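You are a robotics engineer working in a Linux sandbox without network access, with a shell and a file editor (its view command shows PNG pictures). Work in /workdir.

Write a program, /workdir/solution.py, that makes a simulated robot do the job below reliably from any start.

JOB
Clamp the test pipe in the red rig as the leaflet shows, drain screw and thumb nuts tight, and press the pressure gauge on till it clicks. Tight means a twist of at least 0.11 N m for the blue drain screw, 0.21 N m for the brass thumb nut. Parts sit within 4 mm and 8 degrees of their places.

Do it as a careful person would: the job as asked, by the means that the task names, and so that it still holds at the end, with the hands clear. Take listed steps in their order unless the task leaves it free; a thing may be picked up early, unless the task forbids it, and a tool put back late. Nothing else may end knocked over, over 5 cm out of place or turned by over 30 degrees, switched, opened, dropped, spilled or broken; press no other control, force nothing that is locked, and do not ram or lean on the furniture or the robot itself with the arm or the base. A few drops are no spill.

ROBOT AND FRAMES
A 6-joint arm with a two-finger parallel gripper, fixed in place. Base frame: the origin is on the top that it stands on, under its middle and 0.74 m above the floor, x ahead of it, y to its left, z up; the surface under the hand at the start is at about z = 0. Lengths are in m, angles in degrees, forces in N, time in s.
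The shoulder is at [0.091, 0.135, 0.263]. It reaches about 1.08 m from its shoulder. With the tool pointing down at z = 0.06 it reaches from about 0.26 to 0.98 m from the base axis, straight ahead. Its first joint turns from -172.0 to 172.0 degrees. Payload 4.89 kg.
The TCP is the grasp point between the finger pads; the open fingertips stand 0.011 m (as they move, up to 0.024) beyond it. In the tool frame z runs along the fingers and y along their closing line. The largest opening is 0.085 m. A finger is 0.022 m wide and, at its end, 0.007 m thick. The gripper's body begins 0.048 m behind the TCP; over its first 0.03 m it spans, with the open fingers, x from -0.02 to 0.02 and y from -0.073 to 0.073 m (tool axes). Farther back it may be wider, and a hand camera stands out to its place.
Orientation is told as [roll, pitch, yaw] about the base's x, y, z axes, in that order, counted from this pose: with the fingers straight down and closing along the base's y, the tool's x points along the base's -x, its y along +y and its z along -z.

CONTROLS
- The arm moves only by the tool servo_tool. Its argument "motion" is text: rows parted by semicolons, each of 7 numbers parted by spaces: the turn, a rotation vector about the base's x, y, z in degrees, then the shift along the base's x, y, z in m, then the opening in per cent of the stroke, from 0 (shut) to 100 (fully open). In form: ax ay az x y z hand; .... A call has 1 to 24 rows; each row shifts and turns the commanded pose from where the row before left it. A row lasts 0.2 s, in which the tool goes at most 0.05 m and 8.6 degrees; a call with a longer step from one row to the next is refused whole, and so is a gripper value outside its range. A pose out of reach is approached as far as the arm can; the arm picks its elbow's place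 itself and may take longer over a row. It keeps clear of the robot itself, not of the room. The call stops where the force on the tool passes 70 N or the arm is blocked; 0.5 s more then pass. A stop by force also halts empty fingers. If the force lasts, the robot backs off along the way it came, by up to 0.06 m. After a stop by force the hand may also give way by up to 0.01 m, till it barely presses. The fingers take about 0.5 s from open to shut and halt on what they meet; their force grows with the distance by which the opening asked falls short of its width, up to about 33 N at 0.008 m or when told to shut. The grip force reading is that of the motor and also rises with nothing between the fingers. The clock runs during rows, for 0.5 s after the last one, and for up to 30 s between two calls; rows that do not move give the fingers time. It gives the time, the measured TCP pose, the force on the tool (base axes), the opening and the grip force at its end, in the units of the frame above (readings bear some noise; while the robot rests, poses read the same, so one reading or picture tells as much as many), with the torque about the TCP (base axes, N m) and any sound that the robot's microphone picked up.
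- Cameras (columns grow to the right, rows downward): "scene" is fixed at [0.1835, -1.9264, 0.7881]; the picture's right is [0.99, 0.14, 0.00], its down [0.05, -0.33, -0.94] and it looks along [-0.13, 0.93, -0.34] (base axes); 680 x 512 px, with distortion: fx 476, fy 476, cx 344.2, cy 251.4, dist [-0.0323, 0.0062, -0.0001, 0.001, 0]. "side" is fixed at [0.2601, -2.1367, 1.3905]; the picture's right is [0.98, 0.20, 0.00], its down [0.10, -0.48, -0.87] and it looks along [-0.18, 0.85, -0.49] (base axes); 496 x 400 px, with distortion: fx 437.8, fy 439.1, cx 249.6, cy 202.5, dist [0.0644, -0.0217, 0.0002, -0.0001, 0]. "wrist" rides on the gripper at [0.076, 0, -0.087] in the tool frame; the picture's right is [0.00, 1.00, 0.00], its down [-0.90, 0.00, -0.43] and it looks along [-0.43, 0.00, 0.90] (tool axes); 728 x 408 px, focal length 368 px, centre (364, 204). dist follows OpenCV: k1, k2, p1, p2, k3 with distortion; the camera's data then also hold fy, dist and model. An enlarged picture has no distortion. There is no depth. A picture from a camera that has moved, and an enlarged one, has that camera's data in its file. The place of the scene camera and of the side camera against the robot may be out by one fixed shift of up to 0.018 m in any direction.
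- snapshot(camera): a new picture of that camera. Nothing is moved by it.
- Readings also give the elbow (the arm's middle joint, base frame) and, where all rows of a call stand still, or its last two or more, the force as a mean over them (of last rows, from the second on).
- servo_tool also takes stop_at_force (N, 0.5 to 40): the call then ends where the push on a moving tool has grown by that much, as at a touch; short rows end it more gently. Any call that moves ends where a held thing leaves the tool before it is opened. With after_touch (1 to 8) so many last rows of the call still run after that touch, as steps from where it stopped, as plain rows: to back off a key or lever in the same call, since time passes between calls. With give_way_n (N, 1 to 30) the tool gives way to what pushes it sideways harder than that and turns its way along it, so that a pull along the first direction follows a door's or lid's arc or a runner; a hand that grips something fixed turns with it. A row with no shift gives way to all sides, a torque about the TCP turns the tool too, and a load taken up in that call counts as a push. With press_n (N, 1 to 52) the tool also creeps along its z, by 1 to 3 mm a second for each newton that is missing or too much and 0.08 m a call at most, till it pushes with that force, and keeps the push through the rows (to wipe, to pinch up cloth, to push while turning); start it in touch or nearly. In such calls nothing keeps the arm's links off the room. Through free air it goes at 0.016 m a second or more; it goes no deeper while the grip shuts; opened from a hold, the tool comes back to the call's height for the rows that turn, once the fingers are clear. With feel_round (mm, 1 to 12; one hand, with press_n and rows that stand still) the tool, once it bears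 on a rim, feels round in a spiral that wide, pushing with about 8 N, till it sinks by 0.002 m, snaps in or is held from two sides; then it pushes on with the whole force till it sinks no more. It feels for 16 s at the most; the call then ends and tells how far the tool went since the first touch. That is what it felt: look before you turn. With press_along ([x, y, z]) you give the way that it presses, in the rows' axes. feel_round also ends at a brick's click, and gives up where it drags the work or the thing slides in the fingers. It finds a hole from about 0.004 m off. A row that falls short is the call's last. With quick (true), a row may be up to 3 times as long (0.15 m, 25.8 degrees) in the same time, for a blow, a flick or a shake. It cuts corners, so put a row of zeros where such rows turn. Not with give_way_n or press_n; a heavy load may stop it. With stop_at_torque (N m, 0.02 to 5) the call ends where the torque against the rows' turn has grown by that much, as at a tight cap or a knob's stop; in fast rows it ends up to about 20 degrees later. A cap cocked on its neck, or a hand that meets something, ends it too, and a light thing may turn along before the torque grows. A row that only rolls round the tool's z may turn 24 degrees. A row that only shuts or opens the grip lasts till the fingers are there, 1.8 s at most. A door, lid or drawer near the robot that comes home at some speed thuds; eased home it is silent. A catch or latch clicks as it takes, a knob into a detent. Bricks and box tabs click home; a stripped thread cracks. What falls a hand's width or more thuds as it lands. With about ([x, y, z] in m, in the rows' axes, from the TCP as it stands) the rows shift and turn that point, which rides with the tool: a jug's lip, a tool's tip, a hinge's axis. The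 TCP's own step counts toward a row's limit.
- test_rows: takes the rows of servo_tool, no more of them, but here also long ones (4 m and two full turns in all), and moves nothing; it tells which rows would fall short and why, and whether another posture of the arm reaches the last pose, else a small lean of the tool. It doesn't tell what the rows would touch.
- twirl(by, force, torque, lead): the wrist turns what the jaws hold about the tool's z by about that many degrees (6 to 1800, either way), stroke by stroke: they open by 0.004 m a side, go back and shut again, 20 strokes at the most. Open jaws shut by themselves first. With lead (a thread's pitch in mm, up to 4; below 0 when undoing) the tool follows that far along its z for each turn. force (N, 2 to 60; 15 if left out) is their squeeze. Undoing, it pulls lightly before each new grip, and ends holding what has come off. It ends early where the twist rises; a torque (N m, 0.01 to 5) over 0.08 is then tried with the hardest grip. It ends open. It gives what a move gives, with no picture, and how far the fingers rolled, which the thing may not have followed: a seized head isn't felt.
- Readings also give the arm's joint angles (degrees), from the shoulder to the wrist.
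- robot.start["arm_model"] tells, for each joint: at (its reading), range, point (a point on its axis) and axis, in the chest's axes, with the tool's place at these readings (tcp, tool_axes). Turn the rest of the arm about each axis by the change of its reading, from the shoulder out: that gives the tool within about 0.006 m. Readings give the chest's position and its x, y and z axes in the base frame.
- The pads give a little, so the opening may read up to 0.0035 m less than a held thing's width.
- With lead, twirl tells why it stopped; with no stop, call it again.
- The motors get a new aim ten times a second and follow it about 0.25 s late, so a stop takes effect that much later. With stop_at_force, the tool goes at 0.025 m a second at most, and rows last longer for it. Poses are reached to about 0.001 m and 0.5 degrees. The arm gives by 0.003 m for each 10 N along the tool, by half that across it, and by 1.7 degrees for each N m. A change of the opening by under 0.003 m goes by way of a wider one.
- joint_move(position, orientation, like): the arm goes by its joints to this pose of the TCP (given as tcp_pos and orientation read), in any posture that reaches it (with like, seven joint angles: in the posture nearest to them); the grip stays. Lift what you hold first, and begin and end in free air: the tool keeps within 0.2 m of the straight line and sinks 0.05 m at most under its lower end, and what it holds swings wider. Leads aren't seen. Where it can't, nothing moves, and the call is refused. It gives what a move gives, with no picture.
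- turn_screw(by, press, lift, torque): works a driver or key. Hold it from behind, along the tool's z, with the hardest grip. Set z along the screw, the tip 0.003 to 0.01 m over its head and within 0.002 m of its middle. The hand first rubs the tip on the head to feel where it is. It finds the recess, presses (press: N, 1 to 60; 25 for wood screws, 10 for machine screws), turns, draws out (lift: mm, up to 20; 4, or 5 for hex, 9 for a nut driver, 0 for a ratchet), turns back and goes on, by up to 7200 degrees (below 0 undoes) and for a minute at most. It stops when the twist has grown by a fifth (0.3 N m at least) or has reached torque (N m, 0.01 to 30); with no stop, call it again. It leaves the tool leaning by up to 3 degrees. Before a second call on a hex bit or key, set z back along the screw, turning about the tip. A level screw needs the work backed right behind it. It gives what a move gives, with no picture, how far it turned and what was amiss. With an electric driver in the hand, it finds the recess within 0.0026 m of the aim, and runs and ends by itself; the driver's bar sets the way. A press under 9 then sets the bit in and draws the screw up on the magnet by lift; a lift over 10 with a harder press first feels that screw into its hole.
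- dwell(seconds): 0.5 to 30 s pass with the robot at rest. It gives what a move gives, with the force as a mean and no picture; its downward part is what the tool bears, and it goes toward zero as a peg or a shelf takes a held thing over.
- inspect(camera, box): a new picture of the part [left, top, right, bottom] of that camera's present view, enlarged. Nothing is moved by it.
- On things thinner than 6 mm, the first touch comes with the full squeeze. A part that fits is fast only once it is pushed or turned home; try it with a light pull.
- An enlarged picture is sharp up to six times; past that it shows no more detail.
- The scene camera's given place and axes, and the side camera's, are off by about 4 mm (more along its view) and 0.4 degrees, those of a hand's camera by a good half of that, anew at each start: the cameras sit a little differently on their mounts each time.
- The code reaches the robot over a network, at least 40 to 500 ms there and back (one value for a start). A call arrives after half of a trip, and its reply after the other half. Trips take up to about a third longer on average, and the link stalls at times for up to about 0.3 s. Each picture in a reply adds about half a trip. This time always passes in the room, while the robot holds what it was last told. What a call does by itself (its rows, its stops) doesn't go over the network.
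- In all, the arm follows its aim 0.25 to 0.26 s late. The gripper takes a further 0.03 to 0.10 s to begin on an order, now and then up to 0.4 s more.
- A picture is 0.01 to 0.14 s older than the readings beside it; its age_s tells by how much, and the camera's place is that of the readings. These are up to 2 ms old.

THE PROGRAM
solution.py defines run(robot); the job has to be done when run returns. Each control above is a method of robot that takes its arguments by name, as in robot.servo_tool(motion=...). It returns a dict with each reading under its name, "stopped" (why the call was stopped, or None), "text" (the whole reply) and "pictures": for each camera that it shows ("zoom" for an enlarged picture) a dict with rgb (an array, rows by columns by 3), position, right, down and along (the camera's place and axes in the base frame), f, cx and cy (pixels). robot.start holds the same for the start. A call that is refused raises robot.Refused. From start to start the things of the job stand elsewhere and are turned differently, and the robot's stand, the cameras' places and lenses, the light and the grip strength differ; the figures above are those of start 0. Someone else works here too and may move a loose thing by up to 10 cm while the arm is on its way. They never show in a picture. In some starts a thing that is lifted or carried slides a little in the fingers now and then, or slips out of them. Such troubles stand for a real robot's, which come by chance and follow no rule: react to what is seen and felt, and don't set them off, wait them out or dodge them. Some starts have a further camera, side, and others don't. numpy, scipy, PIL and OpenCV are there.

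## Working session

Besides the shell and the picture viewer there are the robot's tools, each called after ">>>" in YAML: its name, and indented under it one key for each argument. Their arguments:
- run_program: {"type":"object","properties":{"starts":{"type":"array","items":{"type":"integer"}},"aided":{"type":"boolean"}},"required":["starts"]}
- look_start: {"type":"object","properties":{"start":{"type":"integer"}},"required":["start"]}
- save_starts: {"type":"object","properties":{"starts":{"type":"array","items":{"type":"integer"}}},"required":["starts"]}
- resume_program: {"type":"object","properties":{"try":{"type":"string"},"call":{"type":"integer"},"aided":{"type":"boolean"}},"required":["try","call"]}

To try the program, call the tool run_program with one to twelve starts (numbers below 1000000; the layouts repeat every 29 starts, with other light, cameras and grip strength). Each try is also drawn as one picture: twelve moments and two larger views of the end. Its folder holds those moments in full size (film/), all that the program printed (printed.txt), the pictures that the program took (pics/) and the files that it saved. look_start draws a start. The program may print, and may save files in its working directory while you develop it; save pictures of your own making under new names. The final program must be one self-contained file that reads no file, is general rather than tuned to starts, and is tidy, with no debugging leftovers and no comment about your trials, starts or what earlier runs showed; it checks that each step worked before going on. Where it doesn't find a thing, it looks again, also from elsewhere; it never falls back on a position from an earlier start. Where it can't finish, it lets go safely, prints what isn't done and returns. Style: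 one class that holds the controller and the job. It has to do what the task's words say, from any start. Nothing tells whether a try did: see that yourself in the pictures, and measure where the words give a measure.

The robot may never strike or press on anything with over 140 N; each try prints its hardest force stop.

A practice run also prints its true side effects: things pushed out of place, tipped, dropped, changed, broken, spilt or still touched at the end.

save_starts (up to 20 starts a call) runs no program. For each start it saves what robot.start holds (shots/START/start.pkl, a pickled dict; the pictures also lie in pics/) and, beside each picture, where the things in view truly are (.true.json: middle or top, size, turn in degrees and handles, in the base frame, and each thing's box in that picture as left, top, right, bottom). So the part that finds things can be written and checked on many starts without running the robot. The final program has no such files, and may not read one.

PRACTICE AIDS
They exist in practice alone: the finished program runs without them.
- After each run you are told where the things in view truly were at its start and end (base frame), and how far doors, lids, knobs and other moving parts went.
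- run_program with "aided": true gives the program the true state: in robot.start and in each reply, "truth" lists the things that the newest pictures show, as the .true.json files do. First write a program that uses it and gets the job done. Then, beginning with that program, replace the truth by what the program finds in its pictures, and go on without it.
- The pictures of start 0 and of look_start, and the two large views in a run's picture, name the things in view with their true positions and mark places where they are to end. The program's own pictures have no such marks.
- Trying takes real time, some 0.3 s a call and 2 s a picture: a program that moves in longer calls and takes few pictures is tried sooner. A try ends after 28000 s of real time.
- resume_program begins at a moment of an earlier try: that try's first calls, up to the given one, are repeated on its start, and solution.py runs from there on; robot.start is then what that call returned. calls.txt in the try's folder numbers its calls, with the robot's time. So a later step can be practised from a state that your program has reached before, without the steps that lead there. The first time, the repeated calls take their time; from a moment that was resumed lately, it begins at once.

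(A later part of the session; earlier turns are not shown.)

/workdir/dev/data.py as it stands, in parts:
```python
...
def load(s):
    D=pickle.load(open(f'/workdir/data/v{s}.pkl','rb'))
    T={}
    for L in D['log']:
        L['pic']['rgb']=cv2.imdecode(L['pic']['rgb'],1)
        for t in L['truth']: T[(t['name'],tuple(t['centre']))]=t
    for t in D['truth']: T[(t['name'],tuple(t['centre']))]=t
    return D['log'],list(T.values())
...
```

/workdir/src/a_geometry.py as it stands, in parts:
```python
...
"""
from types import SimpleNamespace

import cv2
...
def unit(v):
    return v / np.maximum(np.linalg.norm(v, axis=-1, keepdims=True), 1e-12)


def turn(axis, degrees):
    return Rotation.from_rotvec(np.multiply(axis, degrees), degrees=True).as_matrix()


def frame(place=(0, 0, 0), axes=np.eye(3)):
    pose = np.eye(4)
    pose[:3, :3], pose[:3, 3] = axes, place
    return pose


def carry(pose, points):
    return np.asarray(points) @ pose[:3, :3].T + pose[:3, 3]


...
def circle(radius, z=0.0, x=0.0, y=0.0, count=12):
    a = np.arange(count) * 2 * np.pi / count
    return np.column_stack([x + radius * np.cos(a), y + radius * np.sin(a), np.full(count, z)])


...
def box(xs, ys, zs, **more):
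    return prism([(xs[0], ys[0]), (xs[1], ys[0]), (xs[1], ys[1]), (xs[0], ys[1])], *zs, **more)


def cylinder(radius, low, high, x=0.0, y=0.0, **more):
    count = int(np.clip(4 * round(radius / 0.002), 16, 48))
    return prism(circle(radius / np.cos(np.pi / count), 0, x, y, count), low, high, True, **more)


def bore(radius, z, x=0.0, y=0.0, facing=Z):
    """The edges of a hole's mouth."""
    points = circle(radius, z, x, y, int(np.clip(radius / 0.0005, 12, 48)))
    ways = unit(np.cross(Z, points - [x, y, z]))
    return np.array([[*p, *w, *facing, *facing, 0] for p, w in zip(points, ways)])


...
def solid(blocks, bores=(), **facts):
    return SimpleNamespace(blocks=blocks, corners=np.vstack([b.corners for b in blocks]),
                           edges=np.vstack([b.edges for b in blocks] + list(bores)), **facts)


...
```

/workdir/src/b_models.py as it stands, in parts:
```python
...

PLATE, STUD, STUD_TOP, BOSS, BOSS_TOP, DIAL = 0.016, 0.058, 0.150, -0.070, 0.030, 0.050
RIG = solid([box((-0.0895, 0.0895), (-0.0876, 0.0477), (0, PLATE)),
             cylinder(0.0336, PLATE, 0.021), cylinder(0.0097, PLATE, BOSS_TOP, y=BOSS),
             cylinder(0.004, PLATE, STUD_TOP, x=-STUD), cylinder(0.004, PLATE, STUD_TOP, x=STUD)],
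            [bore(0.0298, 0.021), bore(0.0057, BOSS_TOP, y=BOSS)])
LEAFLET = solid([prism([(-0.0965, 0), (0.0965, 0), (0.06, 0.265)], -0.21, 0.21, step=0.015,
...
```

View /workdir/view/a.jpg

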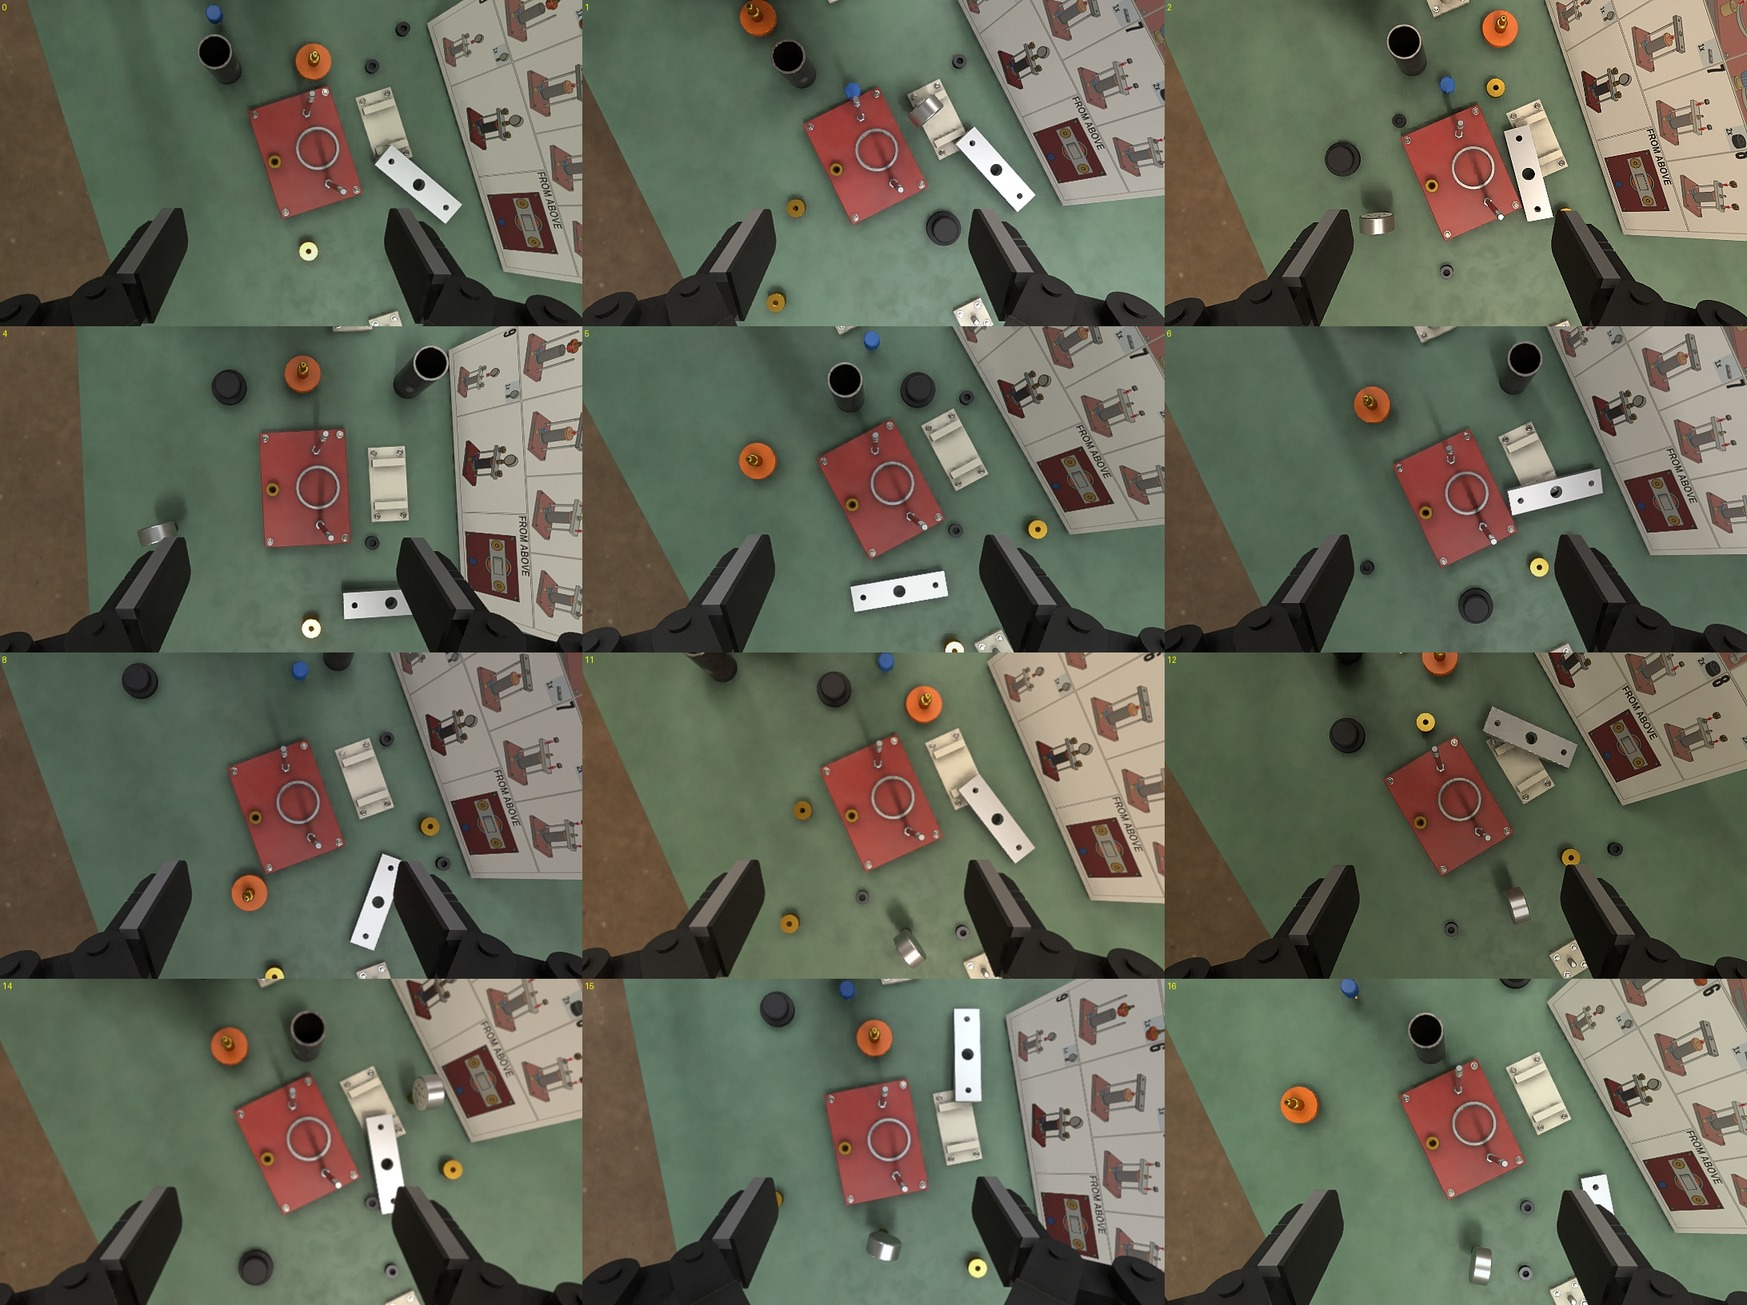

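```bash
cd /workdir && python3 - <<'E'
import re
p='src/b_models.py'; s=open(p).read()
s=s.replace('''PLATE, STUD, STUD_TOP, BOSS, BOSS_TOP, DIAL = 0.016, 0.058, 0.150, -0.070, 0.030, 0.050
RIG = solid([box((-0.0895, 0.0895), (-0.0876, 0.0477), (0, PLATE)),
             cylinder(0.0336, PLATE, 0.021), cylinder(0.0097, PLATE, BOSS_TOP, y=BOSS),''','''PLATE, STUD, STUD_TOP, BOSS, BOSS_TOP, DIAL = 0.0157, 0.058, 0.1491, -0.070, 0.030, 0.050
RIG = solid([box((-0.0895, 0.0895), (-0.0873, 0.0475), (0, PLATE)),
             cylinder(0.0337, PLATE, 0.021), cylinder(0.0096, PLATE, BOSS_TOP, y=BOSS),''').replace("[bore(0.0298, 0.021), bore(0.0057, BOSS_TOP, y=BOSS)]","[bore(0.0297, 0.021), bore(0.0055, BOSS_TOP, y=BOSS)]")
s+='''
# The pads' gap, the height of the grip's middle, how deep that lies in the pads, the height
# that the pads stay above, and the directions from which the part can be gripped so.
ALL_ROUND = range(0, 360, 10)
GRIPS = {"screw": [(0.0246, 0.0255, 0.007, 0.002, ALL_ROUND)],
         "seal": [(0.041, 0.015, 0.0055, 0.0095, ALL_ROUND)],
         "pipe": [(0.0486, 0.060, 0.012, 0.002, ALL_ROUND)],
         "plug": [(0.0178, 0.030, 0.008, 0.022, ALL_ROUND)],
         "bar": [(0.040, 0.007, 0.005, 0.002, (0, 180))],
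         "washer": [(0.021, 0.0055, 0.004, 0.0015, ALL_ROUND)],
         "nut": [(0.030, 0.011, 0.007, 0.002, ALL_ROUND)],
         "gauge": [(0.024, DIAL, 0.012, 0.002, (0, 180)), (0.050, DIAL, 0.010, 0.002, (90, 270))]}

# The leaflet's steps: the part, its place on the rig, the height of its underside where it
# begins to enter and where it comes to rest, and its turns that fit.
STEPS = [("screw", (0, BOSS, 0.019), BOSS_TOP, 0.0265, ALL_ROUND),
         ("seal", (0, 0, 0.016), 0.021, 0.016, ALL_ROUND),
         ("pipe", (0, 0, 0.024), 0.036, 0.024, ALL_ROUND),
         ("plug", (0, 0, 0.092), 0.104, 0.092, ALL_ROUND),
         ("bar", (0, 0, 0.112), 0.150, 0.112, (0, 180)),
         ("washer", (-STUD, 0, 0.124), 0.150, 0.124, ALL_ROUND),
         ("washer", (STUD, 0, 0.124), 0.150, 0.124, ALL_ROUND),
         ("nut", (-STUD, 0, 0.132), 0.150, 0.139, ALL_ROUND),
         ("nut", (STUD, 0, 0.132), 0.150, 0.139, ALL_ROUND),
         ("gauge", (0, 0, 0.129), 0.144, 0.129, (0,))]
TWISTS = {"screw": 0.19, "nut": 0.32}
PITCH = 0.00125
'''
open(p,'w').write(s)
p='src/a_geometry.py'; s=open(p).read()
s=s.replace("from types import SimpleNamespace\n","from functools import lru_cache\nfrom itertools import groupby, product\nfrom types import SimpleNamespace\n")
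open(p,'w').write(s)
E
cat > src/c_robot.py <<'E'


# ---------------------------------------------------------------- the robot's shape

STROKE, PAD = 0.085, 0.011
CAMERA, CAMERA_LEAN = np.array([0.076, 0.0, -0.087]), 25.6
DOWN = np.diag([-1.0, 1.0, -1.0])
HUB = np.array([0.06, 0.0, 0.263])
UPPER_ARM, FOREARM, SIDESTEP, WRIST, HAND = 0.425, 0.392, 0.134, 0.1, 0.242
REACH, ROLL_RANGE = 0.808, 168
ROBOT_FOOT = solid([box((-0.3, 0.15), (-0.22, 0.12), (0, 0.095), step=1)])
BALL = unit(np.array([p for p in product((-1, 0, 1), repeat=3) if any(p)], float))


def fingertip(width):
    """How far the fingertips stand beyond the TCP."""
    return np.sqrt(0.05715 ** 2 - (width / 2 - 0.0052) ** 2) - 0.0326


def finger_boxes(width):
    """The x, y and z ranges that the fingers take up."""
    half, tip = width / 2, fingertip(width)
    boxes = [((-PAD, PAD), (half, half + 0.007), (tip - 0.04, tip)),
             ((-PAD, PAD), (half, half + 0.0135), (tip - 0.045, tip - 0.007)),
             ((-0.02, 0.02), (half, half + 0.024), (tip - 0.07, tip - 0.036)),
             ((-0.02, 0.02), (half, 0.073), (-0.09, tip - 0.056))]
    return boxes + [(xs, (-ys[1], -ys[0]), zs) for xs, ys, zs in boxes]


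def fingers(width):
    return solid([box(*ranges, step=1) for ranges in finger_boxes(width)])


def lattice(*ranges):
    """Points on the faces of a box."""
    ticks = [np.linspace(low, high, 2 + int((high - low) / 0.007)) for low, high in ranges]
    points = np.stack(np.meshgrid(*ticks), axis=-1).reshape(-1, 3)
    return points[((points == points.min(axis=0)) | (points == points.max(axis=0))).any(axis=1)]


@lru_cache
def hand_points(width):
    """Points on the fingers, the gripper's body, its plug and its camera."""
    boxes = finger_boxes(width) + [((-0.02, 0.02), (-0.04, 0.04), (-0.08, -0.048)),
                                   ((-0.054, -0.031), (-0.016, 0.016), (-0.12, -0.08)),
                                   ((0.038, 0.102), (-0.016, 0.016), (-0.12, -0.08))]
    rings = [circle(0.038, z, count=32) for z in np.arange(-0.078, -0.17, -0.008)]
    return np.vstack([lattice(*ranges) for ranges in boxes] + rings)


def wrist_axes(place, way):
    """The axis of the arm's hinges and that of its last joint but one."""
    x, y, _ = place - HAND * way - HUB
    swing = np.arctan2(y, x) - np.arcsin(min(1.0, SIDESTEP / np.hypot(x, y)))
    hinge = np.array([-np.sin(swing), np.cos(swing), 0])
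    return hinge, unit(np.cross(way, hinge))


def roll_of(tool):
    """The angle of the last joint."""
    link = wrist_axes(tool[:3, 3], tool[:3, 2])[1]
    return np.degrees(np.arctan2(-tool[:3, 0] @ np.cross(tool[:3, 2], link), -tool[:3, 0] @ link))


def tool_at(place, way, roll):
    ahead = turn(way, roll) @ -wrist_axes(place, way)[1]
    return frame(place, np.column_stack([ahead, np.cross(way, ahead), way]))


def camera_at(eye, way, yaw):
    """The tool's pose in which its camera looks that way from there."""
    up = turn(Z, yaw) @ X
    up = unit(up - way * (up @ way))
    axes = np.column_stack([up, np.cross(way, up), way]) @ turn(Y, CAMERA_LEAN)
    return frame(eye - axes @ CAMERA, axes)


def arm_points(tool):
    """Points on the arm's links with the tool in that pose; None where it is out of reach."""
    place, way = tool[:3, 3], tool[:3, 2]
    hinge, link = wrist_axes(place, way)
    shoulder, wrist = HUB + SIDESTEP * hinge, place - HAND * way
    bend = wrist - WRIST * link
    span = np.linalg.norm(bend - shoulder)
    if not 0.2 < span < REACH or abs(roll_of(tool)) > ROLL_RANGE:
        return None
    out, part = (bend - shoulder) / span, (UPPER_ARM ** 2 - FOREARM ** 2 + span ** 2) / (2 * span)
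    elbow = shoulder + part * out + np.sqrt(UPPER_ARM ** 2 - part ** 2) * np.cross(out, hinge)
    links = [(shoulder, elbow, 12, 0.06), (elbow - 0.127 * hinge, bend - 0.127 * hinge, 14, 0.045),
             (bend - 0.14 * hinge, bend, 6, 0.045), (bend - 0.02 * link, wrist + 0.02 * link, 6, 0.045),
             (wrist - 0.02 * way, wrist + 0.08 * way, 5, 0.045)]
    return np.vstack([(np.linspace(a, b, count)[:, None] + radius * BALL).reshape(-1, 3)
                      for a, b, count, radius in links])


def row(start, goal):
    """The turn and the shift that lead from one pose to the next."""
    spin = Rotation.from_matrix(goal[:3, :3] @ start[:3, :3].T).as_rotvec(degrees=True)
    return np.concatenate([spin, goal[:3, 3] - start[:3, 3]])


def between(start, goal, stride=0.04):
    """Poses a row apart that lead round the base, with the last joint inside its range."""
    def terms(tool):
        x, y, z = tool[:3, 3] - HUB
        return np.array([np.hypot(x, y), np.arctan2(y, x), z, roll_of(tool), *tool[:3, 2]])

    count = 1
    while True:
        poses = [tool_at(HUB + [far * np.cos(swing), far * np.sin(swing), z], unit(np.array(way)), roll)
                 for far, swing, z, roll, *way in np.linspace(terms(start), terms(goal), count + 1)]
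        steps = np.array([row(a, b) for a, b in zip(poses, poses[1:])])
        excess = max(np.linalg.norm(steps[:, :3], axis=1).max() / 7,
                     np.linalg.norm(steps[:, 3:], axis=1).max() / stride)
        if excess <= 1:
            return poses[1:]
        count = int(np.ceil(count * excess))


def holds(kind):
    """The ways to grip a part: the tool's pose in the part's axes, the pads' gap and the lean."""
    offsets = (0, -0.013, 0.013, -0.026, 0.026) if kind == "bar" else (0,)
    leans = (0, -10, 10, -20, 20, -30, 30, -38, 38, -45, 45, -52, 52)
    for (width, middle, depth, floor, yaws), lean, offset in product(GRIPS[kind], leans, offsets):
        sine, cosine = abs(np.sin(np.radians(lean))), np.cos(np.radians(lean))
        from_side = min(PAD, (middle - floor) / (2 * sine + 1e-6))
        from_end = min(depth, (middle - floor - from_side * sine) / cosine)
        pinch = np.array([np.sign(-lean) * (PAD - from_side), 0, fingertip(width) - from_end])
        for yaw in yaws:
            axes = turn(Z, yaw) @ turn(Y, lean) @ DOWN
            yield SimpleNamespace(pose=frame((offset, 0, middle) - axes @ pinch, axes),
                                  width=width, lean=abs(lean), offset=abs(offset))


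# ---------------------------------------------------------------- the map of heights

CELL, MAP_CORNER, CLUTTER, TALLEST_LOOSE = 0.002, np.array([-0.3, -1.15]), 0.024, 0.085
MAP = np.dstack([*np.meshgrid(MAP_CORNER[0] + CELL * np.arange(780), MAP_CORNER[1] + CELL * np.arange(1150)),
                 np.zeros((1150, 780))]).astype(np.float32)


def cells(points):
    return (points[..., :2] - MAP_CORNER) / CELL


def disc(radius):
    return cv2.getStructuringElement(cv2.MORPH_ELLIPSE, (2 * round(radius / CELL) + 1,) * 2)


def heights_of(things):
    """The top of these things over each cell of the map."""
    heights = np.zeros(MAP.shape[:2], np.float32)
    for model, pose in things:
        for block in model.blocks:
            corners, normals = carry(pose, block.corners), block.normals @ pose[:3, :3].T
            hull = cv2.convexHull(np.rint(cells(corners)).astype(np.int32))
            under = cv2.fillConvexPoly(np.zeros(heights.shape, np.uint8), hull, 1).nonzero()
            normals = normals[normals[:, 2] > 0.3]
            tops = ((corners @ normals.T).max(axis=0) - MAP[under] @ normals.T) / normals[:, 2]
            heights[under] = np.maximum(heights[under], tops.min(axis=1))
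    return heights
E
python3 - <<'E'
import pickle,glob
for f in sorted(glob.glob('/workdir/shots/*/start.pkl'))[:29]:
    d=pickle.load(open(f,'rb')); w=d['pictures']['wrist']
    print(f.split('/')[-2],d['tcp_pos'],d['joint angles'][-1],list(d['pictures']),w['f'],w['cx'],w['cy'],w['rgb'].shape,[k for k in w if k not in('rgb','position','right','down','along','f','cx','cy')])
E
```

```text
0 [0.4415, 0.0501, 0.4033] -12.9 ['scene', 'wrist', 'side'] 367.9 364.0 204.0 (408, 728, 3) ['age_s']
1 [0.3542, -0.3292, 0.3645] -65.9 ['scene', 'wrist', 'side'] 367.9 364.0 204.0 (408, 728, 3) ['age_s']
10 [0.1704, -0.4147, 0.3515] -93.3 ['scene', 'wrist', 'side'] 367.9 364.0 204.0 (408, 728, 3) ['age_s']
11 [0.3376, -0.3451, 0.3304] -68.8 ['scene', 'wrist', 'side'] 367.9 364.0 204.0 (408, 728, 3) ['age_s']
12 [0.4988, -0.2116, 0.3502] -41.7 ['scene', 'wrist', 'side'] 367.9 364.0 204.0 (408, 728, 3) ['age_s']
13 [0.5184, -0.1983, 0.3362] -39.0 ['scene', 'wrist', 'side'] 367.9 364.0 204.0 (408, 728, 3) ['age_s']
14 [0.4625, -0.4469, 0.3483] -60.9 ['scene', 'wrist', 'side'] 367.9 364.0 204.0 (408, 728, 3) ['age_s']
15 [0.4965, -0.2756, 0.4126] -47.4 ['scene', 'wrist', 'side'] 367.9 364.0 204.0 (408, 728, 3) ['age_s']
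16 [0.4482, 0.0875, 0.4088] -7.0 ['scene', 'wrist', 'side'] 367.9 364.0 204.0 (408, 728, 3) ['age_s']
17 [0.2976, -0.4994, 0.3775] -78.6 ['scene', 'wrist', 'side'] 367.9 364.0 204.0 (408, 728, 3) ['age_s']
18 [0.3591, -0.2516, 0.387] -60.1 ['scene', 'wrist', 'side'] 367.9 364.0 204.0 (408, 728, 3) ['age_s']
19 [0.4793, -0.3028, 0.3986] -50.9 ['scene', 'wrist', 'side'] 367.9 364.0 204.0 (408, 728, 3) ['age_s']
2 [0.5779, -0.0266, 0.4129] -18.0 ['scene', 'wrist', 'side'] 367.9 364.0 204.0 (408, 728, 3) ['age_s']
20 [0.3446, 0.3955, 0.4076] 38.3 ['scene', 'wrist', 'side'] 367.9 364.0 204.0 (408, 728, 3) ['age_s']
21 [-0.0134, -0.5604, 0.3245] -111.2 ['scene', 'wrist', 'side'] 367.9 364.0 204.0 (408, 728, 3) ['age_s']
22 [0.5342, 0.1263, 0.3562] -0.8 ['scene', 'wrist', 'side'] 367.9 364.0 204.0 (408, 728, 3) ['age_s']
23 [0.3264, -0.3078, 0.3815] -68.4 ['scene', 'wrist', 'side'] 367.9 364.0 204.0 (408, 728, 3) ['age_s']
24 [0.2055, -0.4472, 0.3981] -88.5 ['scene', 'wrist', 'side'] 367.9 364.0 204.0 (408, 728, 3) ['age_s']
25 [0.619, -0.1161, 0.306] -25.3 ['scene', 'wrist', 'side'] 367.9 364.0 204.0 (408, 728, 3) ['age_s']
26 [0.0946, -0.513, 0.3355] -101.3 ['scene', 'wrist', 'side'] 367.9 364.0 204.0 (408, 728, 3) ['age_s']
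27 [0.5095, 0.077, 0.3114] -7.4 ['scene', 'wrist', 'side'] 367.9 364.0 204.0 (408, 728, 3) ['age_s']
28 [0.4476, -0.2613, 0.4076] -50.7 ['scene', 'wrist', 'side'] 367.9 364.0 204.0 (408, 728, 3) ['age_s']
3 [0.4684, 0.1272, 0.3749] -0.9 ['scene', 'wrist', 'side'] 367.9 364.0 204.0 (408, 728, 3) ['age_s']
4 [0.4421, -0.2617, 0.3215] -51.2 ['scene', 'wrist', 'side'] 367.9 364.0 204.0 (408, 728, 3) ['age_s']
5 [0.3359, -0.28, 0.3496] -65.4 ['scene', 'wrist', 'side'] 367.9 364.0 204.0 (408, 728, 3) ['age_s']
6 [0.4943, -0.012, 0.4126] -19.6 ['scene', 'wrist', 'side'] 367.9 364.0 204.0 (408, 728, 3) ['age_s']
7 [0.1622, -0.5934, 0.4025] -93.1 ['scene', 'wrist', 'side'] 367.9 364.0 204.0 (408, 728, 3) ['age_s']
8 [0.3919, 0.4816, 0.3876] 42.1 ['scene', 'wrist', 'side'] 367.9 364.0 204.0 (408, 728, 3) ['age_s']
9 [0.5327, -0.1087, 0.3207] -29.0 ['scene', 'wrist', 'side'] 367.9 364.0 204.0 (408, 728, 3) ['age_s']
```

```bash
cd /workdir && ls -la src && cat src/b_models.py | tail -32 && tail -40 src/c_robot.py
```

```text
total 48
drwxr-xr-x  2 agent agent  4096 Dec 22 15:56 .
drwxr-xr-x 10 agent agent  4096 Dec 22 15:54 ..
-rw-r--r--  1 agent agent  4719 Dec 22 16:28 a_geometry.py
-rw-r--r--  1 agent agent  4038 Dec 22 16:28 b_models.py
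-rw-r--r--  1 agent agent  7363 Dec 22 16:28 c_robot.py
-rw-r--r--  1 agent agent 10063 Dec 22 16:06 d_vision.py
-rw-r--r--  1 agent agent  7891 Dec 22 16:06 e_search.py
                   colour="metal", skin=np.array([(x, y, 0.073) for y in (-0.006, 0.006)
                                                  for x in (-0.01, -0.003, 0.003, 0.01)])),
}



# The pads' gap, the height of the grip's middle, how deep that lies in the pads, the height
# that the pads stay above, and the directions from which the part can be gripped so.
ALL_ROUND = range(0, 360, 10)
GRIPS = {"screw": [(0.0246, 0.0255, 0.007, 0.002, ALL_ROUND)],
         "seal": [(0.041, 0.015, 0.0055, 0.0095, ALL_ROUND)],
         "pipe": [(0.0486, 0.060, 0.012, 0.002, ALL_ROUND)],
         "plug": [(0.0178, 0.030, 0.008, 0.022, ALL_ROUND)],
         "bar": [(0.040, 0.007, 0.005, 0.002, (0, 180))],
         "washer": [(0.021, 0.0055, 0.004, 0.0015, ALL_ROUND)],
         "nut": [(0.030, 0.011, 0.007, 0.002, ALL_ROUND)],
         "gauge": [(0.024, DIAL, 0.012, 0.002, (0, 180)), (0.050, DIAL, 0.010, 0.002, (90, 270))]}

# The leaflet's steps: the part, its place on the rig, the height of its underside where it
# begins to enter and where it comes to rest, and its turns that fit.
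STEPS = [("screw", (0, BOSS, 0.019), BOSS_TOP, 0.0265, ALL_ROUND),
         ("seal", (0, 0, 0.016), 0.021, 0.016, ALL_ROUND),
         ("pipe", (0, 0, 0.024), 0.036, 0.024, ALL_ROUND),
         ("plug", (0, 0, 0.092), 0.104, 0.092, ALL_ROUND),
         ("bar", (0, 0, 0.112), 0.150, 0.112, (0, 180)),
         ("washer", (-STUD, 0, 0.124), 0.150, 0.124, ALL_ROUND),
         ("washer", (STUD, 0, 0.124), 0.150, 0.124, ALL_ROUND),
         ("nut", (-STUD, 0, 0.132), 0.150, 0.139, ALL_ROUND),
         ("nut", (STUD, 0, 0.132), 0.150, 0.139, ALL_ROUND),
         ("gauge", (0, 0, 0.129), 0.144, 0.129, (0,))]
TWISTS = {"screw": 0.19, "nut": 0.32}
PITCH = 0.00125
    offsets = (0, -0.013, 0.013, -0.026, 0.026) if kind == "bar" else (0,)
    leans = (0, -10, 10, -20, 20, -30, 30, -38, 38, -45, 45, -52, 52)
    for (width, middle, depth, floor, yaws), lean, offset in product(GRIPS[kind], leans, offsets):
        sine, cosine = abs(np.sin(np.radians(lean))), np.cos(np.radians(lean))
        from_side = min(PAD, (middle - floor) / (2 * sine + 1e-6))
        from_end = min(depth, (middle - floor - from_side * sine) / cosine)
        pinch = np.array([np.sign(-lean) * (PAD - from_side), 0, fingertip(width) - from_end])
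        for yaw in yaws:
            axes = turn(Z, yaw) @ turn(Y, lean) @ DOWN
            yield SimpleNamespace(pose=frame((offset, 0, middle) - axes @ pinch, axes),
                                  width=width, lean=abs(lean), offset=abs(offset))


# ---------------------------------------------------------------- the map of heights

CELL, MAP_CORNER, CLUTTER, TALLEST_LOOSE = 0.002, np.array([-0.3, -1.15]), 0.024, 0.085
MAP = np.dstack([*np.meshgrid(MAP_CORNER[0] + CELL * np.arange(780), MAP_CORNER[1] + CELL * np.arange(1150)),
                 np.zeros((1150, 780))]).astype(np.float32)


def cells(points):
    return (points[..., :2] - MAP_CORNER) / CELL


def disc(radius):
    return cv2.getStructuringElement(cv2.MORPH_ELLIPSE, (2 * round(radius / CELL) + 1,) * 2)


def heights_of(things):
    """The top of these things over each cell of the map."""
    heights = np.zeros(MAP.shape[:2], np.float32)
    for model, pose in things:
        for block in model.blocks:
            corners, normals = carry(pose, block.corners), block.normals @ pose[:3, :3].T
            hull = cv2.convexHull(np.rint(cells(corners)).astype(np.int32))
            under = cv2.fillConvexPoly(np.zeros(heights.shape, np.uint8), hull, 1).nonzero()
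            normals = normals[normals[:, 2] > 0.3]
            tops = ((corners @ normals.T).max(axis=0) - MAP[under] @ normals.T) / normals[:, 2]
            heights[under] = np.maximum(heights[under], tops.min(axis=1))
    return heights
```

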